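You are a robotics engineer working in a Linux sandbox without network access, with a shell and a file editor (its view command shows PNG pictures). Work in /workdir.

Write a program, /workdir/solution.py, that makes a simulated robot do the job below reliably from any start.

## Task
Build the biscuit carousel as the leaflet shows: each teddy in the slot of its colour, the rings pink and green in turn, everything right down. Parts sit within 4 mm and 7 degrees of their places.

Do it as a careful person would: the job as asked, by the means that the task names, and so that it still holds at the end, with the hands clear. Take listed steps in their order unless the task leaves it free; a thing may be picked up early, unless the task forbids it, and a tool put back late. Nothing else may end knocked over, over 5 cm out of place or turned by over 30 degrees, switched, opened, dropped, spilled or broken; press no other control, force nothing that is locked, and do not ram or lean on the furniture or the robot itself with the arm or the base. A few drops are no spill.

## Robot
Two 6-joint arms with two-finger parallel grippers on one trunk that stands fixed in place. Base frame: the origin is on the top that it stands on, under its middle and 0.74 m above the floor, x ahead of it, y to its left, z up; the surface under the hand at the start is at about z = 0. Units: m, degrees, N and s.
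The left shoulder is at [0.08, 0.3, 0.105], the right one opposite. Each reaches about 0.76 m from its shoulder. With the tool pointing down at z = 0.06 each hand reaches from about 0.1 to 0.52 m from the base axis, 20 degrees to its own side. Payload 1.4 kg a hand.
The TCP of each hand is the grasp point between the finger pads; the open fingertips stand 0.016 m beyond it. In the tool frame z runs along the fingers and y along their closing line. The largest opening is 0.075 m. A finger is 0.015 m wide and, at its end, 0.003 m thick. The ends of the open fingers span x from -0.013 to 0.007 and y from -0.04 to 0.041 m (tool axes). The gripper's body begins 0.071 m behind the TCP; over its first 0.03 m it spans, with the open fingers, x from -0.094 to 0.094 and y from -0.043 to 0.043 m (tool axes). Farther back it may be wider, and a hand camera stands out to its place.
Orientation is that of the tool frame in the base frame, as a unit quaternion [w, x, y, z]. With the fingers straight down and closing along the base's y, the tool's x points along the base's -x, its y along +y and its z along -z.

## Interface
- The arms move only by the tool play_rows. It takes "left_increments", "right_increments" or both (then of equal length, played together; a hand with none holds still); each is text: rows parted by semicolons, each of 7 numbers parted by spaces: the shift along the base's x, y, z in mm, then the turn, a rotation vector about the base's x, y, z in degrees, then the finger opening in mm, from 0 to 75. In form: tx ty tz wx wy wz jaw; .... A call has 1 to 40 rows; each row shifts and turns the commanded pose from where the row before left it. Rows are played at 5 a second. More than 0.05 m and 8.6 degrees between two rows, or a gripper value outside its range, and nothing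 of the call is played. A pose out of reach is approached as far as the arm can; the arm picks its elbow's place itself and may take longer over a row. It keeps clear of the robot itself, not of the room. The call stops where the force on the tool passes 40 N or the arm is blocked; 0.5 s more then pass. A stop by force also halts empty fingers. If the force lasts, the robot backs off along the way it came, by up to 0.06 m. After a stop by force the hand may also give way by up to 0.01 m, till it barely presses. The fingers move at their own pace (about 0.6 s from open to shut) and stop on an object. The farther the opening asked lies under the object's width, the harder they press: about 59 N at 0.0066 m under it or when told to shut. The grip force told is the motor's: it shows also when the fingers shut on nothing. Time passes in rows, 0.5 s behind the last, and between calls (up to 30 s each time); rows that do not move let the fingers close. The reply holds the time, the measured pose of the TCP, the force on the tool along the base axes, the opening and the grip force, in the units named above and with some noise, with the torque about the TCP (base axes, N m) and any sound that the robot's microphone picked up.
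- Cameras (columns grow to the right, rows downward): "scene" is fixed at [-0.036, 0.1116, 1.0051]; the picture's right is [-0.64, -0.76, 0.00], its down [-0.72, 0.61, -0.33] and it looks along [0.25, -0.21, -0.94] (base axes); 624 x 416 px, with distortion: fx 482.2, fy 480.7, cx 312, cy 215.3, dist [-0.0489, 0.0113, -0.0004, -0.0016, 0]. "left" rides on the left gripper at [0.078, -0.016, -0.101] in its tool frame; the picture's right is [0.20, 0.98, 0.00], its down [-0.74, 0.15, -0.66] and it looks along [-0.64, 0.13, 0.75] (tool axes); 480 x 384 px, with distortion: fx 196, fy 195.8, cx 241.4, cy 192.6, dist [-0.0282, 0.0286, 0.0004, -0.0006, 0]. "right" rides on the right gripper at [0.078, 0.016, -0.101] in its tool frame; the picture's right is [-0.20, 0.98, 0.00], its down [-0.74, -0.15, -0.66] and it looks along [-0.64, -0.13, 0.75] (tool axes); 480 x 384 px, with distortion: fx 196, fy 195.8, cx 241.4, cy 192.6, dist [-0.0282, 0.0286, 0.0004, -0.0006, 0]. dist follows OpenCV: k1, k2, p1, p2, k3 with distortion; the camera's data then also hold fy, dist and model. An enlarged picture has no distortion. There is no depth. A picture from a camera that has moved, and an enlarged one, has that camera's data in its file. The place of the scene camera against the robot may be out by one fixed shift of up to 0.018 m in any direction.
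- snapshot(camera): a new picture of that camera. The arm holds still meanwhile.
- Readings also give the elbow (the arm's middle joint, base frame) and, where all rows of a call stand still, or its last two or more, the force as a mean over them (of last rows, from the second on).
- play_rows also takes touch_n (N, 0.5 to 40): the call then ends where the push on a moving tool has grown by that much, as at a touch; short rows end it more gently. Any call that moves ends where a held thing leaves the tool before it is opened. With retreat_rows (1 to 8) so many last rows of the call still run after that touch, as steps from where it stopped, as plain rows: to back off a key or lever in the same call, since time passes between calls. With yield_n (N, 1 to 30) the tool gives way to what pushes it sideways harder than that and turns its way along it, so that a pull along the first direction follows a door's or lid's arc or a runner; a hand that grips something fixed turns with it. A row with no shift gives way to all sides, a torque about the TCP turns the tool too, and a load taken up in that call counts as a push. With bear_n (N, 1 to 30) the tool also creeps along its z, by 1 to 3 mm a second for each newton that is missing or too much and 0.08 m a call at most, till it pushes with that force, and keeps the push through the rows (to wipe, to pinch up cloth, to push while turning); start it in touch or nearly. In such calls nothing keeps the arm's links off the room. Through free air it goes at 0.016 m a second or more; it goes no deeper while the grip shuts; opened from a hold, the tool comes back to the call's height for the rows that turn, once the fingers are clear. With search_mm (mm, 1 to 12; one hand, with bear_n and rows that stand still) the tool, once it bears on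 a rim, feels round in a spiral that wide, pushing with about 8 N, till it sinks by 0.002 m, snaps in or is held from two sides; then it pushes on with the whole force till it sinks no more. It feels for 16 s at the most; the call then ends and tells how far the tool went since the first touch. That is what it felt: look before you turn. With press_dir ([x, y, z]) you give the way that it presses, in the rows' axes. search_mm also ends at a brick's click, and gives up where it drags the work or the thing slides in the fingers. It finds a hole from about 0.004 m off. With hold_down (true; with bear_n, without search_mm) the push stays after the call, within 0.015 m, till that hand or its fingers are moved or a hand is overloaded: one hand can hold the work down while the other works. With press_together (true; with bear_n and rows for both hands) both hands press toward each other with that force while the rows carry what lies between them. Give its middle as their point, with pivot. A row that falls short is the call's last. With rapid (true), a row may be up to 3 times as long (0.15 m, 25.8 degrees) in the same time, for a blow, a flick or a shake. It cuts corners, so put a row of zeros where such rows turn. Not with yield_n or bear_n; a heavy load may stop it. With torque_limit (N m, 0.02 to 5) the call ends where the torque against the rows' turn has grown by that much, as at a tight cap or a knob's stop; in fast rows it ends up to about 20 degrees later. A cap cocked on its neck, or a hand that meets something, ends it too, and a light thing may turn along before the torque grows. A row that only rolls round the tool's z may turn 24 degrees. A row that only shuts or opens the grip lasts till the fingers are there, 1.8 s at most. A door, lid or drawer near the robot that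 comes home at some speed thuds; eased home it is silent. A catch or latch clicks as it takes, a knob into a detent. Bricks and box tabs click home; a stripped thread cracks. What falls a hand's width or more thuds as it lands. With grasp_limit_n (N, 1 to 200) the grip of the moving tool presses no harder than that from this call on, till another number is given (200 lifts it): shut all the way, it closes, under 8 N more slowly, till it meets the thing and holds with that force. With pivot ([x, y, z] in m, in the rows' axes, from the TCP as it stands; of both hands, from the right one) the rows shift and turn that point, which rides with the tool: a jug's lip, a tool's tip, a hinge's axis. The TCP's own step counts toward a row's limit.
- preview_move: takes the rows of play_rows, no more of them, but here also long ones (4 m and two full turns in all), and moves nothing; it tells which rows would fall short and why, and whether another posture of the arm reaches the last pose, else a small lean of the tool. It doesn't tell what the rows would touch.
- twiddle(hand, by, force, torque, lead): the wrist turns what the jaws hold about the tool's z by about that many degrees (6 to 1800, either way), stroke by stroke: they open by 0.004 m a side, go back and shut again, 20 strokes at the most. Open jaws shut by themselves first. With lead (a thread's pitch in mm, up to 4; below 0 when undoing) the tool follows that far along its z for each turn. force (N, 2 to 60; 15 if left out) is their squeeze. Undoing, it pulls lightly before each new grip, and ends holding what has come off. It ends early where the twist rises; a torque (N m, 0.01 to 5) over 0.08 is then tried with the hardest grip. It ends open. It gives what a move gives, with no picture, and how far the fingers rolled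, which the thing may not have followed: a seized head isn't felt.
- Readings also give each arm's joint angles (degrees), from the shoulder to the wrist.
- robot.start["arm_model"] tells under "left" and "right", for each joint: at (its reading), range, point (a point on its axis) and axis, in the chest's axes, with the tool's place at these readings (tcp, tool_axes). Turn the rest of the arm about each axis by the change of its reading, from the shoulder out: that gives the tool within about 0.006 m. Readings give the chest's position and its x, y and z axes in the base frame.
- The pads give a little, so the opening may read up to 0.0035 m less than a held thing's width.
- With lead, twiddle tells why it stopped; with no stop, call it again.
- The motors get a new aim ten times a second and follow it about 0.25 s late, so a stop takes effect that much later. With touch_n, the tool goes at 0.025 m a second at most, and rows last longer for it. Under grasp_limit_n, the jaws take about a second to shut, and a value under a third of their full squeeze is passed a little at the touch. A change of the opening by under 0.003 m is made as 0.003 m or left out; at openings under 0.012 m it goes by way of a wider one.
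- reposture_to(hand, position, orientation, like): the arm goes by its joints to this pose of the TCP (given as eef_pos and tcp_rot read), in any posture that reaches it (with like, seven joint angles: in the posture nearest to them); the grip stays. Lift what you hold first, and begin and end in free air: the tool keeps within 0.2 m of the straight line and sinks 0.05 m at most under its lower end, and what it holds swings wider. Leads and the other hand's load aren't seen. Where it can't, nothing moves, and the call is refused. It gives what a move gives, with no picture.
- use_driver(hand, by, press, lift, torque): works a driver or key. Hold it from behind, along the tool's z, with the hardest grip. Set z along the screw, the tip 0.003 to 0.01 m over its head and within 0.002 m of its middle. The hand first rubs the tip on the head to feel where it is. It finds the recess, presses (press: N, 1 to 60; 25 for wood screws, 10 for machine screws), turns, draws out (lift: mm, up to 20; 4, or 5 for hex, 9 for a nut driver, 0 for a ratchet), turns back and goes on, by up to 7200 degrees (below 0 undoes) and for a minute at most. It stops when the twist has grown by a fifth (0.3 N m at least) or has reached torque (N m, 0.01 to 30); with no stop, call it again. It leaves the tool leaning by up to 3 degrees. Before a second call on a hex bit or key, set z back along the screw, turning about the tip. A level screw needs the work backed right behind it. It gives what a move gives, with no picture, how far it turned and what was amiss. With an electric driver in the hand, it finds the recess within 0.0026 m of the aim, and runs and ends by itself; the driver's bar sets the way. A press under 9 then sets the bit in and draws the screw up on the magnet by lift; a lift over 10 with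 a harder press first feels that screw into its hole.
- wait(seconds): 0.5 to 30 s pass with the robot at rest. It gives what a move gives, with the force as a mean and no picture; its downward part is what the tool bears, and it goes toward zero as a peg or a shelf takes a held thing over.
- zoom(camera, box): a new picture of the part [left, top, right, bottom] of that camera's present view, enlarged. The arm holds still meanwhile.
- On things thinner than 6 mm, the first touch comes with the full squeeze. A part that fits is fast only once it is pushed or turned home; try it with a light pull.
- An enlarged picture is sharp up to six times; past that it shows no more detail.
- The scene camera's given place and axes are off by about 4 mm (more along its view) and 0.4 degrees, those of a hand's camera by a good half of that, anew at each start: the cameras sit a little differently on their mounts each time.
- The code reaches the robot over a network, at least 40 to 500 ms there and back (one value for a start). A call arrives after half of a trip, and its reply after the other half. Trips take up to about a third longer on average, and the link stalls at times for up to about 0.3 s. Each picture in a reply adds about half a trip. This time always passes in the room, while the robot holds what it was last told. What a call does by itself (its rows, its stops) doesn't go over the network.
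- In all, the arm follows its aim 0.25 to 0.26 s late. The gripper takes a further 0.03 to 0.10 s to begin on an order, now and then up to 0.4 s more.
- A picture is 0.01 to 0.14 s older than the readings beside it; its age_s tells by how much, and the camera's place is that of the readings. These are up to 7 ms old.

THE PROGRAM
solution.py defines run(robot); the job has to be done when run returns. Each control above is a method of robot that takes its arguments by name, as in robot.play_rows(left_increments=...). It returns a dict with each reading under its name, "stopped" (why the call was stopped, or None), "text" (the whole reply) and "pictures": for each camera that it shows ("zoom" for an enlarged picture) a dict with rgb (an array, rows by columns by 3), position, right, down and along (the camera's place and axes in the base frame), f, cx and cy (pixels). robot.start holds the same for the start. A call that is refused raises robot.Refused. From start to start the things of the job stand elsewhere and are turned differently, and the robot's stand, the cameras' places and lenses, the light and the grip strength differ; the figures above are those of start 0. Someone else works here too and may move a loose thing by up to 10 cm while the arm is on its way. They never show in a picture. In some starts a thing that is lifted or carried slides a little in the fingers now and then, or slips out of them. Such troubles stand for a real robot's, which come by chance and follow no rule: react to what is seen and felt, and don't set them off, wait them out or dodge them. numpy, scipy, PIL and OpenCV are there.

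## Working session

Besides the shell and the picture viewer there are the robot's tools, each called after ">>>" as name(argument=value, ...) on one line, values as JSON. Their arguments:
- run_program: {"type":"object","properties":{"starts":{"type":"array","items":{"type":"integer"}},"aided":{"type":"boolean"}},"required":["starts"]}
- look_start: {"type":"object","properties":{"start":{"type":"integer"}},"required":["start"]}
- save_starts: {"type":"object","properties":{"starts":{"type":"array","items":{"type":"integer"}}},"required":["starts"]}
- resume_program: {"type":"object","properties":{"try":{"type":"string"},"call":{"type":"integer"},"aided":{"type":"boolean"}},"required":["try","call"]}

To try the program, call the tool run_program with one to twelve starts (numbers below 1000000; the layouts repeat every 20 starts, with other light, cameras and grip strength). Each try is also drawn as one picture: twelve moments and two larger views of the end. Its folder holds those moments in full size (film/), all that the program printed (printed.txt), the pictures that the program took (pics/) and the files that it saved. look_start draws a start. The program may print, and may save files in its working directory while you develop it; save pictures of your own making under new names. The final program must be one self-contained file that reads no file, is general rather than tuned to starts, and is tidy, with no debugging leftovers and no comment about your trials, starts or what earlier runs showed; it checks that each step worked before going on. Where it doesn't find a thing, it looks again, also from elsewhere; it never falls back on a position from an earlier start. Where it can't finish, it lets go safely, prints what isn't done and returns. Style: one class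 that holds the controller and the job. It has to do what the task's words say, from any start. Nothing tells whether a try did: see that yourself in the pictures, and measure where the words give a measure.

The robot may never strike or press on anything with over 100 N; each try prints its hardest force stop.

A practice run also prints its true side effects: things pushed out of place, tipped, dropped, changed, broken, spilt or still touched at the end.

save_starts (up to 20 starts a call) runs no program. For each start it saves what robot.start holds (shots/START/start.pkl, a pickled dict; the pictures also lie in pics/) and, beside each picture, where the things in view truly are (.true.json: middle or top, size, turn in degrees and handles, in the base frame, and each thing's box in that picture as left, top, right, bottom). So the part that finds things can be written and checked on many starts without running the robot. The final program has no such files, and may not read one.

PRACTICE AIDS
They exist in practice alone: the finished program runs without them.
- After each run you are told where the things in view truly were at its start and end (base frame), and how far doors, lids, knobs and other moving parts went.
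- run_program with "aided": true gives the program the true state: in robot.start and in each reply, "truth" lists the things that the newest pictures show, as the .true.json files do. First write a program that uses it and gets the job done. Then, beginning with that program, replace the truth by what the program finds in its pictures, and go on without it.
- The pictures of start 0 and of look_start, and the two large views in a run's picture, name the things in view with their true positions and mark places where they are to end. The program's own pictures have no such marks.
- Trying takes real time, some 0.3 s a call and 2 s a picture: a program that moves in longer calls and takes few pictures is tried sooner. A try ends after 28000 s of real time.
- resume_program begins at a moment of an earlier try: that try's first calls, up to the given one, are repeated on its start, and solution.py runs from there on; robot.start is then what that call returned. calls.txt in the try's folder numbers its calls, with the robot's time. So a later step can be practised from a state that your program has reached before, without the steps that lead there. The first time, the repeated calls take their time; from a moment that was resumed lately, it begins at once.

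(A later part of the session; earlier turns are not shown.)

```bash
cd /workdir; sed -n 420,790p src/e_job.py
```

```text
                self.base_in_doubt = False
                return self.move_base(sighting[1])
        raise Trouble('the base is not to be found')

    def lose(self, part):
        self.loose.remove(part)
        self.lost.append(part.foot * (1, 1, 0))

    def locate(self, part, view, aside=()):
        """Fits a loose part anew to a close picture, and for its distance to pictures from aside."""
        others = self.painted(without=part)
        tries = [Thing(part.kind, part.colour, part.pose),
                 *self.candidates(view, part.kind, part.colour, part.foot, 24, 4, [])]
        likeness, best = max(((self.settle_part(thing, view, others, aside), thing) for thing in tries), key=first)
        if likeness < KINDS[part.kind].likeness - 0.2 or length(best.foot - part.foot) > 30:
            self.lose(part)
            raise Trouble(f'the {part} is not where it was')
        part.pose = view.topped(best) if part.kind == 'pole' else best.pose

    # ------------------------------------------------------------ planning

    @staticmethod
    def awkwardness(arm, tool, width, rise, obstacles):
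        """How tight a tool pose and the way straight up from it are for the arm; infinite if they can't be had."""
        tools, opening = [shift(z=height) @ tool for height in np.linspace(0, rise, int(rise / 25) + 2)], round(width + SPARE)
        joints = arm.joints_for(tool)
        turning = min(room_to_turn(joints), room_to_turn(arm.joints_for(tools[-1])))
        if turning < 4 or apply(tool, arm.mount[:3, 3])[2] < 32 or apply(tool, gripper_points(opening))[:, 2].min() < 1.5:
            return np.inf
        cramped = -min(arm.room_from_itself(tool), arm.room_from_itself(tools[-1]), 0)
        room = min(arm.clearance(each, opening, obstacles) for each in tools)
        strain = abs(joints[4:]) @ (1, 0.6) + (length(tool[:3, 3] - arm.foot) / 420) ** 3
        tightness = 30 / (np.clip(room, 1.5, 25) + 1) + 8 * max(1.5 - room, 0)
        failures = sum((apart(tool, failed) < (130, 12)).all() for failed in arm.failed_at)
        return tightness + 30 / (turning + 2) + strain + cramped + 4 * failures if room > -3 and cramped < 25 else np.inf

    @staticmethod
    def grasps(kind):
        """Grips, each with the tool poses in a part's frame that it allows."""
        for grip, tilt in product(kind.grips, TILTS):
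            tips = 7 * np.cos(np.radians(tilt)) + 6 * np.sin(np.radians(tilt))
            for bearing in grip.bearings:
                yield grip, shift(z=max(grip.height, grip.floor + tips + 2.5)) @ pointing(bearing, tilt) @ inverse(PAD)

    @staticmethod
    def approach_height(part, grasp):
        """How far above its grasp the fingers are well clear of a part."""
        return max(LIFT, apply(part.pose, part.shape.triangles)[..., 2].max() - (part.pose @ grasp)[2, 3] + 35)

    def delivery(self, arm, seat, grasp, width, obstacles):
        """The easiest way to seat a part that is held by a grasp: its cost, the tool's pose and the fall that is left."""
        tools = [seat.pose @ spun @ grasp for spun in KINDS[seat.kind].turns]
        return min(((self.awkwardness(arm, shift(z=short) @ self.base.pose @ tool, width, seat.depth + HOVER - short, obstacles)
                     + short / 2, tool, short) for tool in tools for short in ((0, 8, 16, 24) if seat.depth > 50 else (0,))),
                   key=first)

    def plans(self, seat):
        """Each arm's easiest way to bring a fitting part to a seat, the better one first."""
        kind, best = KINDS[seat.kind], []
        parts = list(filter(seat.takes, self.loose))
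        for arm in [arm for arm in self.arms if arm.load] or self.arms:
            around, plans = {part: self.obstacles(arm, part, [], -100) for part in [None, *parts]}, []
            if arm.load:
                cost, *delivery = self.delivery(arm, seat, inverse(arm.load_pose), arm.width, around[None])
                plans.append(Plan(cost, arm, arm.load, seat, arm.grip, inverse(arm.load_pose), *delivery))
            for grip, grasp in [] if arm.load else self.grasps(kind):
                placing, *delivery = self.delivery(arm, seat, grasp, grip.width, around[None])
                placing += grip.penalty + abs(angle(grasp[:3, 2], -Z) - 20) / 30
                for part, spun in product(parts, kind.turns if placing < np.inf else []):
                    picking = self.awkwardness(arm, part.on_top @ spun @ grasp, grip.width,
                                               self.approach_height(part, spun @ grasp), around[part])
                    plans.append(Plan(picking + placing, arm, part, seat, grip, spun @ grasp, *delivery))
            best += sorted(plans, key=lambda plan: plan.cost)[:1]
        return sorted((plan for plan in best if plan.cost < np.inf), key=lambda plan: plan.cost)

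    def anchor(self, seat):
        """What a seat is sighted by, and that thing's place on the base."""
        return (seat.on.part, seat.on.pose) if seat.on else (self.base, np.eye(4))

    def watching_posts(self, plan):
        """The poses from which the free hand best sees the part go in, across the carrying hand's own sight."""
        arm, watcher = plan.arm, self.other(plan.arm)
        seated = self.base.pose @ plan.delivery
        hovering = shift(z=plan.seat.depth + HOVER) @ seated
        held, anchor = Thing(plan.part.kind, plan.part.colour, hovering @ inverse(plan.grasp)), self.anchor(plan.seat)[0]
        bodies = arm.bodies(hovering, plan.grip.width)
        obstacles = self.obstacles(watcher, others=[
            body for tool in (hovering, seated, shift(z=LIFT) @ plan.part.pose @ plan.grasp) for body in arm.bodies(tool, WIDEST)])
        target = (held.centre + anchor.centre) / 2
        posts = [(0, None)] * 3
        for k, tool in enumerate([watcher.tool, *self.viewpoints(watcher, target, (290, 370, 460, 560), (22, 35, 50))]):
            camera = watcher.camera_at(tool)
            sight = target - camera.pose[:3, 3]
            worth = (0.4 + abs(unit(sight) @ hovering[:3, 1])) / (900 + length(sight)) * (1 if k else 1.25)
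            if worth > posts[-1][0] and watcher.clearance(tool, WIDEST, obstacles) > 20:
                scene = [held, *self.things(), *bodies, *watcher.bodies(tool, WIDEST)]
                for thing in (held, anchor):
                    worth *= len(camera.edges(thing, scene, 60)[0]) / max(len(camera.edges(thing, (), 60)[0]), 35)
                posts = sorted([*posts, (worth, tool)], key=lambda item: -item[0])[:3]
        return [tool for _, tool in posts if tool is not None]

    def take_post(self, watcher, posts):
        for post in posts:
            if length(post[:3, 3] - watcher.tool[:3, 3]) < 10 or self.try_travel(watcher, post):
                return post
        return None

    # ------------------------------------------------------------ handling

    def home_in(self, arm, goal, point, tolerance, speed=8):
        """Glides to a pose, and again while a point of the tool is further beside its place than the tolerance."""
        for _ in range(4):
            self.glide(arm, goal, speed)
            miss = apply(arm.tool, point) - apply(goal, point)
            if length(miss * (1, 1, 0.25)) < tolerance:
                break

    def grip(self, arm, grip):
        """Shuts the fingers gently. Under a force limit they close by 3 mm at a time, which would crush the
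        frailest parts; those are felt for by opening 3 mm and closing 4 mm."""
        if grip.squeeze > FRAIL:
            return self.set_fingers(arm, 0, grip.squeeze)
        self.set_fingers(arm, grip.width + 1.5)
        while arm.squeeze < grip.squeeze and arm.width > grip.width - 4:
            self.set_fingers(arm, arm.width + 2.8)
            self.set_fingers(arm, arm.width - 3.6)

    @staticmethod
    def check_hold(arm):
        if not arm.holds:
            raise Trouble(f'the {arm.load} is not in the fingers')

    def go_beside(self, arm, part, above):
        """Goes near a pose above a part, but turned round the part to see it from another side."""
        obstacles, pivot = self.obstacles(arm, others=[]), pose(part.centre)
        tools = [(self.awkwardness(arm, tool, arm.opening, 0, obstacles) - abs(yaw) / 8 + rise / 20, tool)
                 for yaw, rise in product((-40, -30, -20, 20, 30, 40), (0, 25, 50))
                 for tool in [shift(z=rise) @ pivot @ turn(Z, yaw) @ inverse(pivot) @ above]
                 if arm.clearance(tool, arm.opening, obstacles) > MARGIN]
        cost, tool = min([(np.inf, None), *tools], key=first)
        return cost < 20 and self.try_travel(arm, tool)

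    def pick(self, plan):
        arm, part, period = plan.arm, plan.part, KINDS[plan.part.kind].period
        planned, hold, rise = part.pose, apply(plan.grasp, PAD[:3, 3]), self.approach_height(part, plan.grasp)

        def measure(aside):
            view = self.look(arm, (part.centre + apply(part.pose, hold)) / 2, min(part.shape.radius + 22, 85))
            self.locate(part, view, aside)
            return view

        def grasp(height):
            return shift(z=height) @ aligned(part.pose, planned, period) @ plan.grasp

        self.set_fingers(arm, plan.grip.width + SPARE)
        aside = [measure([])] if self.go_beside(arm, part, grasp(rise)) else []
        self.travel(arm, grasp(rise))
        measure(aside)
        self.glide(arm, grasp(rise - 8))
        self.glide(arm, grasp(HOVER))
        measure(aside)
        self.home_in(arm, grasp(0), PAD[:3, 3], 1.5, speed=5)
        self.grip(arm, plan.grip)
        self.origin = arm.tool
        arm.load, arm.grip, arm.load_pose = part, plan.grip, inverse(arm.tool) @ aligned(part.pose, planned, period)
        arm.load_pose[1, 3] -= apply(arm.load_pose, hold)[1]
        self.check_hold(arm)
        self.glide(arm, shift(z=LIFT) @ arm.tool)
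        self.check_hold(arm)

    def sight(self, seat, part, arm):
        """Measures a part and what it goes on from both hands; gives the base's frame and the part's share of edges."""
        anchor, place = self.anchor(seat)
        corners = np.concatenate([apply(thing.pose, thing.shape.triangles[thing.shape.paints > 0, 0]) for thing in (part, anchor)])
        centre = (corners.min(0) + corners.max(0)) / 2
        views = [self.look(each, centre, length(corners - centre).max()) for each in (arm, self.other(arm))]
        seen = Thing(anchor.kind, anchor.colour, anchor.pose)
        others = [thing for thing in self.things() if thing is not anchor and thing is not part]
        wobble, pad = KINDS[part.kind].wobble, arm.tool @ PAD

        def settle(start, reaches):
            part.pose = start
            freedoms = [Freedom(part, pad, spread(3, 1, 3, wobble * 0.7, wobble, wobble * 0.7)) if part is arm.load else
                        Freedom(part, pose(part.centre), spread(4, 4, 4, wobble, wobble, wobble)),
                        Freedom(seen, pose(seen.centre), spread(4, 4, 3, 1, 1, 1.5)),
                        Freedom(views[1], pose(centre), spread(3, 3, 3, 0.5, 0.5, 0.5))]
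            result = fit(views, [part, seen], freedoms, others, reaches)
            return result.share(part), result.share(seen), part.pose, seen.pose

        best = settle(part.pose, (7, 4, 2.5, 1.2, 0.8))
        if part is arm.load:
            start = slid(views, part, pad, 8 * wobble, [seen, *others])
            if (apart(start @ pose(part.shape.centre), part.pose @ pose(part.shape.centre)) > (2.5, 4)).any():
                best = max(best, settle(start, (2.5, 1.2, 0.8)), key=lambda item: item[0] + 0.03 * (item is best))
        share, anchor_share, part.pose, seen.pose = best
        if anchor_share < 0.4:
            self.base_in_doubt = True
            raise Trouble(f'the {anchor.kind} is not where it was')
        frame = seen.pose @ inverse(place)
        if length(frame[:2, 3] - self.base.foot[:2]) > 5 or angle(frame[:3, 0], self.base.pose[:3, 0]) > 3:
            self.move_base(frame)
        return frame, share

    def aim(self, plan):
        """The tool pose that puts the held part in its seat, as the cameras see both now."""
        arm, part = plan.arm, plan.part
        self.check_hold(arm)
        frame, share = self.sight(plan.seat, part, arm)
        if share < 0.25:
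            raise Trouble(f'the {part} is not to be seen in the fingers')
        arm.load_pose = inverse(arm.tool) @ part.pose
        like = frame @ plan.delivery @ arm.load_pose
        return aligned(frame @ plan.seat.pose, like, KINDS[part.kind].period) @ inverse(arm.load_pose)

    def lower(self, arm, goal, heights):
        """Lowers the load by stages. Where it rubs, the soft arm swerves, so the next stage leans against that."""
        foot, lean = arm.load_pose[:3, 3], np.zeros(2)
        for height in heights:
            self.glide(arm, shift(*lean, height) @ goal, 4, in_touch=True)
            miss = apply(arm.tool, foot) - apply(shift(z=height) @ goal, foot)
            if miss[2] > 7:
                break
            lean = lean - 0.8 * miss[:2] if miss[2] > 2 else lean / 2

    def insert(self, plan, nudge):
        """Lowers the held part into its seat, and tells whether it is seen to be down."""
        arm, depth = plan.arm, plan.seat.depth
        goal = self.aim(plan)
        if (apart(goal, self.base.pose @ plan.delivery) > (14, 10)).any():
            raise Trouble(f'the {plan.part} lies otherwise in the fingers than planned')
        self.glide(arm, shift(z=depth + 7) @ goal, 4)
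        goal = shift(*nudge + 0.4 * unit(arm.foot - goal[:3, 3])[:2]) @ self.aim(plan)
        self.home_in(arm, shift(z=depth + 4) @ goal, arm.load_pose[:3, 3], 1, 3)
        self.lower(arm, goal, [*np.arange(depth - 3, max(plan.short + 1, depth - 20), -4.5), plan.short - 1.5])
        return arm.tool[2, 3] - self.aim(plan)[2, 3] < plan.short + 5

    def place(self, plan):
        arm, part, seat = plan.arm, plan.part, plan.seat
        for attempt in range(4):
            if self.insert(plan, self.random.normal(0, min(attempt, 1.5), 2)):
                break
            self.glide(arm, shift(z=seat.pose[2, 3] + seat.depth + HOVER - part.foot[2]) @ arm.tool, in_touch=True)
        else:
            raise Trouble(f'the {part} does not go in')
        self.set_fingers(arm, plan.grip.width + SPARE)
        arm.load = None
        self.loose.remove(part)
        seat.part, part.pose = part, aligned(self.base.pose @ seat.pose, part.pose, KINDS[part.kind].period)
        self.glide(arm, shift(z=seat.depth + HOVER + 15 - plan.short) @ arm.tool)

    def inspect(self, seat, arm):
        """Checks that a part that was let go sits in its seat."""
        part = seat.part
        seen = Thing(part.kind, part.colour, part.pose)
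        seat.part = None
        try:
            frame, share = self.sight(seat, seen, arm)
        finally:
            seat.part = part
        middle = pose(part.shape.centre)
        off = apart(aligned(frame @ seat.pose, seen.pose, KINDS[part.kind].period) @ middle, seen.pose @ middle)
        return off

    def ordered(self, step):
        """A step's seats, those far from the robot first."""
        return sorted(step, key=lambda seat: -apply(self.base.pose, seat.pose[:3, 3])[0])

    def fill(self, seat):
        plans = self.plans(seat)
        if not plans:
            raise Trouble(f'no arm can bring a {seat} to its seat')
        plan, posts = next(((plan, posts) for plan in plans if (posts := self.watching_posts(plan))), (plans[0], []))
        arm, watcher = plan.arm, self.other(plan.arm)
        if watcher.opening != WIDEST:
            self.set_fingers(watcher, WIDEST)
        post = self.take_post(watcher, posts)
        try:
            if not arm.load:
                self.pick(plan)
            self.travel(arm, shift(z=seat.depth + HOVER) @ self.base.pose @ plan.delivery)
            self.take_post(watcher, posts if post is None else [post, *posts])
            self.place(plan)
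        except Trouble:
            arm.failed_at.append(self.base.pose @ plan.delivery if arm.load else plan.part.pose @ plan.grasp)
            raise
        self.inspect(seat, arm)

    def complete(self, seat):
        for arm in self.arms:
            arm.failed_at.clear()
        for _ in range(6):
            try:
                if self.base_in_doubt:
                    self.find_base_again()
                if not seat.part:
                    self.survey(seat)
                    self.fill(seat)
                return
            except Trouble as trouble:
                print(f'Trying again: {trouble}.')
                self.recover()
        raise Trouble(f'the {seat} could not be placed')

    def recover(self):
        """Takes both hands straight up into free air, and the empty ones out of the way."""
        for arm in self.arms:
            if arm.load and not arm.holds:
                self.lose(arm.load)
                arm.load = None
            with suppress(Trouble):
                if not arm.load:
                    self.set_fingers(arm, min(arm.width + 6, WIDEST))
                self.lift_clear(arm)
        for arm in self.arms:
            with suppress(Trouble):
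                if not arm.load:
                    self.park(arm)

    def lift_clear(self, arm):
        for _ in range(7):
            higher = shift(z=20) @ arm.tool
            if (arm.clearance(arm.tool, arm.opening, self.obstacles(arm, others=[], floor=60), arm.load_points()) > 8
                    or room_to_turn(arm.joints_for(higher)) < 1):
                break
            self.glide(arm, higher, in_touch=True)

    def rise(self):
        for arm in self.arms:
            self.glide(arm, pose(arm.tool[:3, 3] + (-5, 0, 50)) @ pointing(0, 15), speed=15)
            self.follow(arm, [arm.joints_for(self.tucked(arm, 0))])

    def build(self):
        self.rise()
        self.calibrate()
        for step in self.steps:
            for seat in self.ordered(step):
                self.complete(seat)
        for arm in self.arms:
            self.park(arm)


def eased(count):
    """Shares of a way for so many rows, slow at both ends."""
    return (1 - np.cos(np.arange(1, count + 1) * np.pi / count)) / 2


def cheapest_way(costs, blocked):
    """The nodes from node 0 to node 1 that cost least without the blocked legs; empty if there is no way."""
    for leg in blocked:
        costs[leg] = 0
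    previous, way = dijkstra(costs, indices=1, return_predecessors=True)[1], [0]
    while way[-1] > 1 or len(way) == 1:
        way.append(previous[way[-1]])
    return way if way[-1] == 1 else []


def rows_between(arm, start, end):
    step = to_twist(inverse(arm.tool_at(start)) @ arm.tool_at(end))
    return max(length(step[:3]) / 25, np.degrees(max(length(step[3:]), abs(end - start).max())) / 4.5)


def run(robot):
    CarouselBuilder(robot).build()
```

```bash
cd /workdir; cat src/c_vision.py
```

```text
# ---------------------------------------------------------------- vision

def ramp(values, low, high):
    return np.clip((values - low) / (high - low), 0, 1)


class Camera:
    """A pinhole camera at a pose, and the robot's own bodies that may stand in its sight."""

    def __init__(self, frame, focal, middle, size, robot=()):
        self.pose, self.focal, self.middle, self.size = frame, focal, np.array(middle), np.array(size)
        self.robot = list(robot)

    def project(self, points):
        local = apply(inverse(self.pose), points)
        return local[..., :2] / np.maximum(local[..., 2:], 1) * self.focal + self.middle

    def shows(self, pixels, margin=3):
        return ((pixels > margin) & (pixels < self.size - 1 - margin)).all(-1)

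    def scale(self, point):
        """Pixels per millimetre at a point."""
        return self.focal / max(apply(inverse(self.pose), point)[2], 1)

    def first_hits(self, pixels, things):
        """The index of the nearest thing at each pixel (or -1), and its paint there."""
        rays = np.c_[(pixels - self.middle) / self.focal, np.ones(len(pixels))]
        nearest = np.full(len(rays), np.inf)
        owners, paints = np.full(len(rays), -1), np.zeros(len(rays), int)
        for index, thing in enumerate(things):
            frame = inverse(self.pose) @ thing.pose
            near = np.nonzero(length(np.cross(unit(rays), apply(frame, thing.shape.centre))) < thing.shape.radius)[0]
            if not len(near):
                continue
            corners = apply(frame, thing.shape.triangles)
            volumes = np.einsum('ij,ij->i', thing.shape.normals @ frame[:3, :3].T, corners[:, 0])
            faces = np.nonzero((volumes < 0) & (corners[..., 2].max(1) > 1))[0]
            flat = corners[faces, :, :2] / np.maximum(corners[faces, :, 2:], 0.01)
            low, high, u, v = flat.min(1), flat.max(1), rays[near, :1], rays[near, 1:2]
            ray, face = np.nonzero((u >= low[:, 0]) & (u <= high[:, 0]) & (v >= low[:, 1]) & (v <= high[:, 1]))
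            ray, face = near[ray], faces[face]
            weights = np.einsum('ij,ikj->ik', rays[ray], np.cross(corners[face], np.roll(corners[face], -1, 1)))
            inside = (weights <= 0).all(1)
            ray, face = ray[inside], face[inside]
            depths = volumes[face] / weights[inside].sum(1)
            np.minimum.at(nearest, ray, depths)
            won = depths == nearest[ray]
            owners[ray[won]], paints[ray[won]] = index, thing.shape.paints[face[won]]
        return owners, paints

    def edges(self, thing, others=(), count=260):
        """Visible points of a thing where a paint ends: their places on it, outward image normals and paints."""
        starts, ends, paints = thing.shape.borders(apply(inverse(thing.pose), self.pose[:3, 3]))
        runs = self.project(apply(thing.pose, ends)) - self.project(apply(thing.pose, starts))
        travelled = np.r_[0, np.cumsum(np.minimum(length(runs), self.size[0]))]
        spacing = max(travelled[-1] / count, 2.5)
        marks = np.arange(spacing / 2, travelled[-1], spacing)
        edge = np.searchsorted(travelled, marks) - 1
        share = (marks - travelled[edge]) / np.diff(travelled)[edge]
        points = starts[edge] + share[:, None] * (ends - starts)[edge]
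        normals, paints = unit(runs[edge, ::-1] * (-1, 1)), paints[edge]
        pixels = self.project(apply(thing.pose, points))
        scene = [thing] + [other for other in others if other is not thing]
        owners, shown = self.first_hits(np.r_[pixels - 0.8 * normals, pixels + 0.8 * normals], scene)
        inner, outer = shown.reshape(2, -1)
        keep = self.shows(pixels) & (owners[:len(pixels)] == 0) & (inner == paints) & (outer != paints)
        return points[keep], normals[keep], paints[keep]


class View(Camera):
    """An undistorted picture with its camera's pose, and how much each pixel looks like each paint."""

    def __init__(self, picture, frame, robot=()):
        super().__init__(frame, picture['f'], (picture['cx'], picture['cy']), picture['rgb'].shape[1::-1], robot)
        sharp, smooth = (cv2.GaussianBlur(picture['rgb'].astype(np.float32), (0, 0), sigma) for sigma in (0.7, 1.5))
        self.colours = smooth + (sharp - smooth) * ramp(smooth.max(2, keepdims=True), 30, 80)
        red, green, blue = np.log(self.colours + 6).transpose(2, 0, 1)
        warm, cool = red - green - 0.04, blue - green + 0.04
        lit, bright = ramp(self.colours.max(2), 8, 20), ramp(self.colours.max(2), 30, 55)
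        tint = cv2.GaussianBlur(cool + 0.4 * warm - 0.03 * (green - 5), (0, 0), 1.1)
        layers = {
            'plain': 0 * lit,
            'pink': np.minimum(ramp(warm + 1.3 * cool, 0.05, 0.5), ramp(warm - cool, 0, 0.12)),
            'green': np.minimum(ramp(-warm - 0.25 * cool, 0.04, 0.33), ramp(-warm, -0.08, 0.08)),
            'purple': np.minimum(ramp(cool, 0.03, 0.3), ramp(cool - warm, -0.15, 0.03)),
            'yellow': np.minimum(ramp(-cool, 0.15, 0.6), ramp(-cool - 2.6 * warm, -0.05, 0.25)),
            'white': (1 - ramp(np.hypot(warm - 0.03, cool + 0.03), 0.15, 0.42)) * (0.6 + 0.4 * bright),
            'red': np.minimum(ramp(warm + cool, 0.2, 0.9), ramp(warm - cool, 0.1, 0.3)),
            'pale': 6 * ramp(tint, -0.3, 0.15) * (1 - ramp(np.maximum(abs(warm), cool), 0.15, 0.3)) * bright,
            'biscuit': np.minimum(ramp(-cool, 0.15, 0.55), ramp(warm, 0.03, 0.2)),
        }
        self.layers = [layers[name] * lit for name in PAINTS]
        self.soft_layers = [cv2.GaussianBlur(layer, (0, 0), 1.3) for layer in self.layers]

    def match(self, pixels, normals, paints, reach):
        """How far along each normal the picture's edge lies, and whether there is one."""
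        taps = np.arange(-3, 3.1, 0.5)
        kernel = -taps * np.exp(-taps ** 2 / 2)
        kernel /= kernel[kernel > 0].sum()
        steps = np.arange(-2 * round(reach) - 6, 2 * round(reach) + 7) / 2
        probes = pixels[:, None] + steps[:, None] * normals[:, None]
        drop = sliding_window_view(read_layers(self.layers, paints, probes), len(taps), 1) @ kernel
        change = length(sliding_window_view(sample(self.colours, probes), len(taps), 1) @ kernel)
        steps, rows = steps[6:-6], np.arange(len(pixels))
        best = np.argmax(np.minimum(drop, 0.7 + 0.1 * drop) * (1 - 0.4 * (steps / reach) ** 2), 1)
        peak = np.argmax(change * np.maximum(drop, 0) * (abs(steps - steps[best, None]) <= 2), 1)
        peak = np.clip(peak, 1, len(steps) - 2)
        before, at, after = (change[rows, peak + k] for k in (-1, 0, 1))
        vertex = np.clip((before - after) / np.minimum(2 * (before - 2 * at + after), -1e-6), -1, 1)
        return steps[peak] + vertex / 2, drop[rows, best] > 0.15

    def contrasts(self, thing, offsets, others=None):
        """For each shift of a thing, how well its paints end where its edges would be."""
        points, normals, paints = self.edges(thing, () if others is None else [*others, *self.robot], 70)
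        if len(points) < 15:
            return np.zeros(len(offsets))
        pixels, across = self.project(apply(thing.pose, points)[:, None] + offsets), 2 * normals[:, None]
        steps = (read_layers(self.soft_layers, paints, pixels - across)
                 - read_layers(self.soft_layers, paints, pixels + across))
        return np.clip(steps / (0.22 if thing.colour == 'pale' else 0.6), -0.5, 1).mean(0)

    def search(self, thing, rest, centre, radius, count, known=()):
        """The likeliest poses of a thing that lies like `rest` on a free spot within a radius of a centre."""
        pitch = np.clip(2.5 / self.scale(centre), 1.5, 4)
        steps = np.arange(-radius, radius, pitch)
        cells = np.stack(np.meshgrid(centre[0] + steps, centre[1] + steps, [0.0]), -1).reshape(-1, 3)
        cells = cells[self.shows(self.project(cells + apply(rest, thing.shape.centre)))]
        if not len(cells):
            return []
        paint = PAINTS.index(thing.colour)
        core = thing.shape.triangles[thing.shape.paints == paint].mean(1)
        core = apply(rest, core[np.linspace(0, len(core) - 1, 13).astype(int)] * (0.6, 0.6, 1))
        cells = cells[sample(self.soft_layers[paint], self.project(core[:, None] + cells)).mean(0) > 0.3]
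        cells = cells[self.first_hits(self.project(cells + apply(rest, thing.shape.centre)), known)[0] < 0]
        period = KINDS[thing.kind].symmetry if rest[2, 2] > 0.99 else 360
        large = thing.shape.radius > 70
        hopes = []
        for tile in np.unique(cells // 50, axis=0):
            group = cells[(cells // 50 == tile).all(1)]
            for yaw in range(0, max(period, 1), 360 if thing.kind == 'base' else 12 if large else 30):
                thing.pose = pose(group.mean(0)) @ turn(Z, yaw) @ rest
                scores = self.contrasts(thing, group - group.mean(0))
                hopes += [(scores[k], yaw, group[k]) for k in np.argsort(-scores)[:40] if scores[k] > 0.13]
        hopes.sort(key=lambda hope: -hope[0])
        around = np.stack(np.meshgrid(*[np.arange(-2, 3) * pitch] * 2, [0.0]), -1).reshape(-1, 3)
        poses = []
        while hopes and len(poses) < count:
            _, _, cell = hopes[0]
            hopes = [hope for hope in hopes if length(hope[2] - cell) > 12]
            tries = []
            for yaw in range(0, max(period, 1), 6 if large else 15):
                thing.pose = pose(cell) @ turn(Z, yaw) @ rest
                scores = self.contrasts(thing, around)
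                tries.append((scores.max(), pose(around[scores.argmax()]) @ thing.pose))
            poses.append(max(tries, key=first)[1])
        return poses

    def topped(self, pole):
        """A pole's pose screwed along its own stripes, which all look alike, until it ends where they do."""
        rises = np.arange(-14, 14.1, 0.5)
        axis = apply(pole.pose, (POLE_LENGTH - 1.5 + rises)[:, None] * Z)
        across = unit(np.cross(pole.pose[:3, 2], axis[0] - self.pose[:3, 3])) * np.linspace(-3, 3, 7)[:, None]
        red = sample(self.layers[PAINTS.index('red')], self.project(axis[:, None] + across)).max(1)
        rise = rises[np.argmax(np.cumsum(red - 0.35))]
        return pole.pose @ shift(z=rise) @ turn(Z, rise * 180 / STRIPE_PITCH)


def sample(image, pixels):
    pieces = [cv2.remap(image, piece, None, cv2.INTER_LINEAR, borderMode=cv2.BORDER_REPLICATE)
              for piece in np.array_split(pixels.astype(np.float32), pixels.shape[1] // 30000 + 1, 1)]
    return np.concatenate(pieces, 1)


def read_layers(layers, paints, pixels):
    """Each row of pixels read in the layer of its own paint."""
    values = np.zeros(pixels.shape[:2], np.float32)
    for paint in np.unique(paints):
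        values[paints == paint] = sample(layers[paint], pixels[paints == paint])
    return values


@dataclass
class Freedom:
    """A thing or view that a fit may move: about the axes of a frame, by so many standard deviations."""
    mover: object
    frame: np.ndarray
    spread: np.ndarray


@dataclass
class Fit:
    agreed: dict = field(default_factory=dict)
    expected: dict = field(default_factory=dict)
    information: np.ndarray = None

    def share(self, thing):
        return self.agreed[thing] / max(self.expected[thing], 20)


def fit(views, things, freedoms, others=(), reaches=(5, 2.5, 1.2, 0.8)):
    """Moves the free things and views until the things' edges lie on those in the pictures."""
    origins = [free.mover.pose for free in freedoms]
    prior = np.concatenate([free.spread for free in freedoms]) ** -2.0
    state, result = np.zeros(len(prior)), Fit()
    for reach in reaches:
        groups = []
        for view, thing in product(views, things):
            points, normals, paints = view.edges(thing, [*things, *others, *view.robot])
            scale = view.scale(thing.centre)
            if len(points):
                pixels = view.project(apply(thing.pose, points))
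                offsets, found = view.match(pixels, normals, paints, np.clip(reach * scale, 2, 30))
                groups.append((view, thing, points, normals, np.sum(pixels * normals, 1) + offsets, found, scale))
        for narrowing in (1, 0.7, 0.5, 0.35):
            system, pull = np.diag(prior), -prior * state
            result.agreed, result.expected = dict.fromkeys(things, 0), dict.fromkeys(things, 0)
            for view, thing, points, normals, targets, found, scale in groups:
                world = apply(thing.pose, points)
                errors = targets - np.sum(view.project(world) * normals, 1)
                slopes = edge_slopes(view, thing, world, normals, freedoms)
                noise = np.hypot(0.4, 0.2 * scale)
                weights = found / (1 + (errors / max(reach * scale * narrowing, 1.5 * noise)) ** 2) ** 2
                weights *= min(1, 40 / len(points)) / noise ** 2
                system += slopes.T @ (slopes * weights[:, None])
                pull += slopes.T @ (weights * errors)
                result.agreed[thing] += int(np.sum(found & (abs(errors) < 2.5 * noise)))
                result.expected[thing] += len(points)
            state = state + np.linalg.solve(system, pull)
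            for free, origin, twist in zip(freedoms, origins, state.reshape(-1, 6)):
                free.mover.pose = free.frame @ from_twist(twist) @ inverse(free.frame) @ origin
            result.information = system
    return result


def slid(views, part, pad, widest, others):
    """Where pictures show a held part best, if it may have shifted and turned between the pads."""
    steps = np.arange(-16.5, 17, 1.5)
    offsets = np.array([(x, 0, z) for x in steps for z in steps]) @ pad[:3, :3].T
    tries = []
    for pitch in np.arange(-(widest // 6), widest // 6 + 1) * 6:
        probe = Thing(part.kind, part.colour, pad @ turn(Y, pitch) @ inverse(pad) @ part.pose)
        scores = sum(view.contrasts(probe, offsets, others) for view in views) - 0.004 * (length(offsets) + abs(pitch))
        tries.append((scores.max(), pose(offsets[scores.argmax()]) @ probe.pose))
    return max(tries, key=first)[1]


def edge_slopes(view, thing, points, normals, freedoms):
    """Pixels that each edge point moves along its normal per unit of each freedom."""
    local = apply(inverse(view.pose), points)
    depth = local[:, 2:]
    push = np.c_[normals, -np.sum(normals * local[:, :2] / depth, 1)] * view.focal / depth @ view.pose[:3, :3].T
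    columns = []
    for free in freedoms:
        sign = (free.mover is thing) - (free.mover is view)
        along = sign * push @ free.frame[:3, :3]
        columns += [along, np.cross(apply(inverse(free.frame), points), along)]
    return np.hstack(columns)
```

```bash
cd /workdir; cat src/b_shapes.py
```

```text
# ---------------------------------------------------------------- painted meshes

PAINTS = ('plain', 'pink', 'green', 'purple', 'yellow', 'white', 'red', 'pale', 'biscuit')
SLOT_COLOURS = ('purple', 'yellow', 'pink', 'green')
DECK, DOWEL_TOP, SLOT_RADIUS, HOLE_RADIUS = 28, 131, 58, 60
RING_HEIGHT, POLE_LENGTH, STRIPE_PITCH, ROOF_PLATE, ROOF_HEIGHT = 16, 118, 19, 8, 50
TAB, STICK, POLE_DEPTH, STICK_DEPTH = 14, 30, 20, 16
UPRIGHT = turn(X, 90)


class Shape:
    """Painted triangles for the cameras, and blocks (centre, half sizes, corner radius) for the planner."""

    def __init__(self, pieces, blocks=()):
        self.triangles = np.concatenate([triangles for triangles, _ in pieces])
        self.paints = np.concatenate([paints for _, paints in pieces])
        self.blocks = np.array(blocks, float).reshape(-1, 7)
        corners = self.triangles.reshape(-1, 3)
        self.centre = (corners.min(0) + corners.max(0)) / 2
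        self.radius = length(corners - self.centre).max()
        a, b, c = self.triangles.transpose(1, 0, 2)
        self.normals = np.cross(b - a, c - a)
        ids = np.unique(corners.round(3) + 0.0, axis=0, return_inverse=True)[1].reshape(-1, 3).tolist()
        owner = {(face[k], face[k - 2]): i for i, face in enumerate(ids) for k in range(3)}
        self.neighbours = np.array([[owner.get((face[k - 2], face[k]), -1) for k in range(3)] for face in ids])

    def surface(self, spacing):
        """Points all over the surface, about a spacing apart."""
        points = []
        for corners in self.triangles:
            cuts = int(length(corners - np.roll(corners, 1, 0)).max() / spacing * 1.5) + 1
            shares = np.array([(i, j, cuts - i - j) for i in range(cuts + 1) for j in range(cuts + 1 - i)])
            points.append(shares @ corners / cuts)
        points = np.concatenate([self.triangles.reshape(-1, 3), *points])
        return points[np.unique(points // spacing, axis=0, return_index=True)[1]]

    def borders(self, eye):
        """Start, end and paint of the edges at which a paint ends, as seen from the eye."""
        facing = np.einsum('ij,ij->i', self.normals, eye - self.triangles[:, 0]) > 0
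        shown = np.append(np.where(facing, self.paints, 0), 0)
        face, k = np.nonzero((shown[:-1, None] > 0) & (shown[self.neighbours] != shown[:-1, None]))
        return self.triangles[face, k], self.triangles[face, k - 2], self.paints[face]


def skin(loops, paint):
    """Surface through counter-clockwise loops; paint is a name or a function of angle and height."""
    ahead = np.roll(loops, -1, axis=1)
    triangles = np.concatenate([np.stack([loops[:-1], ahead[:-1], ahead[1:]], 2),
                                np.stack([loops[:-1], ahead[1:], loops[1:]], 2)]).reshape(-1, 3, 3)
    sides = triangles[:, 1:] - triangles[:, :1]
    triangles = triangles[length(np.cross(sides[:, 0], sides[:, 1])) > 1e-6]
    names = [paint if isinstance(paint, str) else paint(heading(middle), middle[2]) for middle in triangles.mean(1)]
    return triangles, np.array([PAINTS.index(name) for name in names])


def circle(sides):
    angles = np.arange(sides) * 2 * np.pi / sides
    return np.c_[np.cos(angles), np.sin(angles)]


def loft(outline, profile, paint):
    """An outline scaled and raised by each (scale, height) of the profile."""
    return skin(np.array([np.c_[outline * scale, np.full(len(outline), z)] for scale, z in profile]), paint)


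def mirrored(half):
    half = np.array(half, float)
    return np.r_[half, half[-2:0:-1] * (-1, 1)]


def moved(frame, *pieces):
    return [(apply(frame, triangles), paints) for triangles, paints in pieces]


def hull(points):
    points = np.array(points, float)
    solid = ConvexHull(points)
    triangles = points[solid.simplices]
    normals = np.cross(triangles[:, 1] - triangles[:, 0], triangles[:, 2] - triangles[:, 0])
    inward = np.einsum('ij,ij->i', normals, solid.equations[:, :3]) < 0
    triangles[inward] = triangles[inward, ::-1]
    return triangles, np.zeros(len(triangles), int)


def box(*spans):
    return hull(list(product(*spans)))


def drum(radius, low, high):
    return 0, 0, (low + high) / 2, radius, radius, (high - low) / 2, radius


def slab(half_x, half_y, low, high):
    return 0, 0, (low + high) / 2, half_x, half_y, (high - low) / 2, 0


def stripes(count, phase=0):
    return lambda azimuth, _: ('pink', 'white')[int((azimuth - phase) % 360 * count / 360) % 2]


def iced(outline, colour, core, face):
    """A biscuit lying flat, iced on both faces."""
    icing = loft(outline, [(1, core), (0.99, face - 0.7), (0.95, face), (0, face)], colour)
    return [loft(outline, [(0, -core), (1.03, -core), (1.03, core), (0, core)], 'plain'),
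            icing, *moved(turn(Y, 180), icing)]


HEART = mirrored([(0, -17), (3.6, -13.4), (8.4, -8.4), (12.6, -3.6), (15.1, 0.6), (15.8, 4), (15.1, 7.6),
                  (12.6, 11), (8.1, 12.6), (4.2, 11.5), (1.5, 9), (0, 6.7)])
TEDDY = mirrored([(0, 15.1), (4.7, 15.4), (9.2, 16), (13.2, 14.9), (16.7, 15.3), (20.5, 17.3), (23.2, 20.5),
                  (24.3, 24.5), (24, 27.3), (22.2, 29.7), (19.2, 30.7), (16.5, 33), (13.7, 37.5), (13.1, 39.4),
                  (14.7, 42.5), (16.4, 47), (17, 51.5), (16.6, 55), (16.8, 56.3), (18, 58.7), (17.9, 61),
                  (16.5, 62.8), (14.2, 63.5), (12.2, 63.1), (10.7, 61.7), (9.5, 59.9), (5.2, 60.7), (0, 60.9)])


def base_shape(_):
    pieces = [loft(circle(32), [(100, 0), (100, 5), (84, 5), (84, DECK - 2.4), (0, DECK - 2.4)], 'plain'),
              loft(circle(64), [(83, DECK - 2.4), (83, DECK - 1.6), (81.4, DECK), (0, DECK)], 'white'),
              loft(circle(12), [(4, DECK), (4, DOWEL_TOP - 4), (2, DOWEL_TOP), (0, DOWEL_TOP)], 'biscuit')]
    corners = np.repeat([(1, 1), (-1, 1), (-1, -1), (1, -1)], 4, 0) * (4.6, 13.6)
    arcs = circle(12)[[(3 * side + k) % 12 for side in range(4) for k in range(4)]]
    frame = np.array([np.c_[corners + radius * arcs + (SLOT_RADIUS, 0), np.zeros(16)] for radius in (4.95, 2.85)])
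    for k, colour in enumerate(SLOT_COLOURS):
        dot = moved(shift(74), loft(circle(16), [(5.2, 0), (0, 0)], colour))
        pieces += moved(turn(Z, 90 * k) @ shift(z=DECK + 0.1), skin(frame, colour), *dot)
    return Shape(pieces, [drum(100, 0, 12), drum(84, 0, DECK), drum(4, DECK, DOWEL_TOP)])


def ring_shape(colour):
    layers = [loft(circle(32), [(20.2, low), (radius, low + 0.8), (radius, high - 0.8), (20.2, high)], paint)
              for low, high, radius, paint in ((0, 4.5, 21, colour), (4.5, 11.5, 21.7, 'plain'), (11.5, 16, 21, colour))]
    faces = [loft(circle(32), [(5.5, 0), (20.2, 0)], colour),
             loft(circle(32), [(20.2, 16), (5.5, 16), (5.5, 11.5)], colour),
             loft(circle(32), [(5.5, 11.5), (5.5, 0)], 'plain')]
    return Shape(layers + faces, [drum(21.5, 0, RING_HEIGHT)])


def teddy_shape(colour):
    face = (moved(shift(y=-9.3), loft(HEART * (0.456, 0.443), [(1, 5.4), (0, 5.4)], 'white'))
            + moved(shift(y=8.6), loft(circle(16), [(5.6, 5.4), (0, 5.4)], 'white')))
    body = iced(TEDDY - (0, 36), colour, 3, 5) + face + moved(turn(Y, 180), *face)
    return Shape(moved(shift(z=36) @ UPRIGHT, *body) + [box((-12, 12), (-3, 3), (0, 16))],
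                 [slab(12, 3, 0, TAB), slab(25, 5, TAB, 32), slab(18.5, 5, 32, 64)])


def pole_shape(_):
    pitch = STRIPE_PITCH / 6
    ends = [2.5, POLE_LENGTH - 2.5]
    heights = np.r_[ends[0], POLE_LENGTH / 2 + pitch * np.arange(-17, 18), ends[1]]
    profile = [(0, 0), (2, 0)] + [(4.55, z) for z in heights] + [(2, POLE_LENGTH), (0, POLE_LENGTH)]

    def helix(azimuth, z):
        return ('red', 'white')[int((azimuth - (z - POLE_LENGTH / 2) * 30 / pitch) % 180 // 90)]

    return Shape([loft(circle(12), profile, helix)], [drum(4.5, 0, POLE_LENGTH)])


def meringue_shape(_):
    profile = [(0, 0), (10.6, 0), (11.8, 3), (12, 6), (11, 10), (8.2, 15), (4.5, 20.5), (0.5, 26.3), (0, 26.3)]
    return Shape([loft(circle(24), profile, 'pale')], [drum(12, 0, 13), drum(8, 13, 26)])


def roof_shape(_):
    scallops = circle(96) * (75.8 + 4.1 * abs(np.cos(np.arange(96) * np.pi / 6)))[:, None]
    pieces = [loft(scallops, [(0, 0), (1, 0), (1, ROOF_PLATE), (0, ROOF_PLATE)], 'biscuit'),
              loft(circle(48), [(45.2, ROOF_PLATE), (45.2, ROOF_PLATE + 1.2), (21.1, 12)], stripes(16)),
              loft(circle(24), [(21.1, 12), (21.1, 33.2), (9, ROOF_HEIGHT), (4, ROOF_HEIGHT)], stripes(8))]
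    bead = loft(circle(8), [(2, 0), (2.25, 1.1), (1.6, 2.5), (0, 3.1)], 'pink')
    for k in range(16):
        if k % 4 != 2:
            pieces += moved(turn(Z, 22.5 * k) @ shift(73, 0, ROOF_PLATE), bead)
    return Shape(pieces, [drum(80, 0, ROOF_PLATE), drum(45, 0, 11), drum(21, 0, 38), drum(14, 0, ROOF_HEIGHT)])


def heart_shape(_):
    stick = loft(circle(8), [(0, 0), (2, 2), (2, STICK + 2)], 'white')
    return Shape(moved(shift(z=STICK + 17) @ UPRIGHT, *iced(HEART, 'pink', 2.5, 4)) + [stick],
                 [drum(2, 0, STICK), slab(9, 4, STICK, STICK + 9), slab(16, 4, STICK + 9, STICK + 30)])


@dataclass(frozen=True)
class Grip:
    width: float  # between the fingers
    height: float  # above the part's foot
    squeeze: float  # in newtons
    bearings: tuple = (0,)  # toward which the fingers may lean, apart from the part's own periods
    penalty: float = 0
    floor: float = 0  # height above the foot that the fingertips stay over


@dataclass(frozen=True)
class Kind:
    make_shape: object
    rest_height: float  # of its foot, where it is laid out
    leeway: tuple  # how far it may be off that height, off the vertical and off a guess at its turn
    symmetry: int  # degrees after which it looks the same, 0 if round
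    period: int  # degrees after which it fits its seat again, 0 if it always does
    grips: tuple = ()
    wobble: float = 3  # degrees by which the cameras may find it turned in the fingers
    likeness: float = 0.58  # that a picture must have with it

    @property
    def turns(self):
        return [turn(Z, yaw) for yaw in range(0, 360, self.period or 15)]


KINDS = {
    'base': Kind(base_shape, 0, (3, 0.2, 10), 360, 360),
    'roof': Kind(roof_shape, 4, (3, 1, 10), 90, 90, (Grip(42.5, 24, 11, tuple(range(0, 90, 15)), floor=12),)),
    'teddy': Kind(teddy_shape, 10, (3, 1.5, 10), 180, 180, (Grip(10, 40, 15), Grip(36, 54, 12, (90,), 6))),
    'ring': Kind(ring_shape, 4, (3, 12, 0.01), 0, 0, (Grip(41, 9.5, 9),)),
    'pole': Kind(pole_shape, 8, (0.1, 0.8, 90), 180, 0, (Grip(9, 92, 15), Grip(9, 76, 15))),
    'heart': Kind(heart_shape, 8, (3, 1.5, 10), 180, 180,
                  (Grip(8.5, STICK + 15, 15), Grip(32, STICK + 20, 9, (90,), 6))),
    'meringue': Kind(meringue_shape, 4, (1.5, 0.5, 0.01), 0, 0, (Grip(22.7, 9, 2.6),), wobble=0.5, likeness=0.67),
}


@lru_cache(None)
def shape_of(kind, colour):
    return KINDS[kind].make_shape(colour)


@dataclass(eq=False)
class Thing:
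    kind: str
    colour: str
    pose: np.ndarray
    shape: Shape = None

    def __post_init__(self):
        self.shape = self.shape or shape_of(self.kind, self.colour)

    def __str__(self):
        return f'{self.colour} {self.kind}'

    @property
    def centre(self):
        return apply(self.pose, self.shape.centre)

    @property
    def foot(self):
        return self.pose[:3, 3]

    @property
    def on_top(self):
        """Its pose, raised where an error of measurement puts it into the table."""
        return shift(z=max(0, -apply(self.pose, self.shape.triangles)[..., 2].min())) @ self.pose


def fixture(frame, block):
    """A plain block that stands in the way."""
    centre, half = np.array(block[:3]), np.array(block[3:6])
    return Thing('fixture', 'plain', frame, Shape([box(*zip(centre - half, centre + half))], [block]))


class Obstacles:
    """The blocks of things; an arm's are padded, as the robot keeps its arms well apart."""

    def __init__(self, things):
        frames = np.array([thing.pose @ pose(block[:3]) for thing in things for block in thing.shape.blocks])
        blocks = np.concatenate([thing.shape.blocks for thing in things])
        self.axes, self.centres = frames[:, :3, :3].astype(np.float32), frames[:, None, :3, 3].astype(np.float32)
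        self.halves, self.corners = blocks[:, None, 3:6].astype(np.float32), blocks[:, 6:].astype(np.float32)
        self.padding = np.array([[25 * (thing.kind == 'arm')] for thing in things for _ in thing.shape.blocks], np.float32)
        self.spikes = (frames[:, :3, 3] + frames[:, :3, 2] * blocks[:, 5:6])[blocks[:, 4] < 9]

    def distances(self, points):
        """From each point to the nearest block; below zero inside one."""
        beyond = abs((points.astype(np.float32) - self.centres) @ self.axes) - self.halves
        across = outside(beyond[..., 0] + self.corners, beyond[..., 1] + self.corners) - self.corners
        return (outside(across, beyond[..., 2]) - self.padding).min(0)


def outside(a, b):
    return np.sqrt(np.maximum(a, 0) ** 2 + np.maximum(b, 0) ** 2) + np.minimum(np.maximum(a, b), 0)
```

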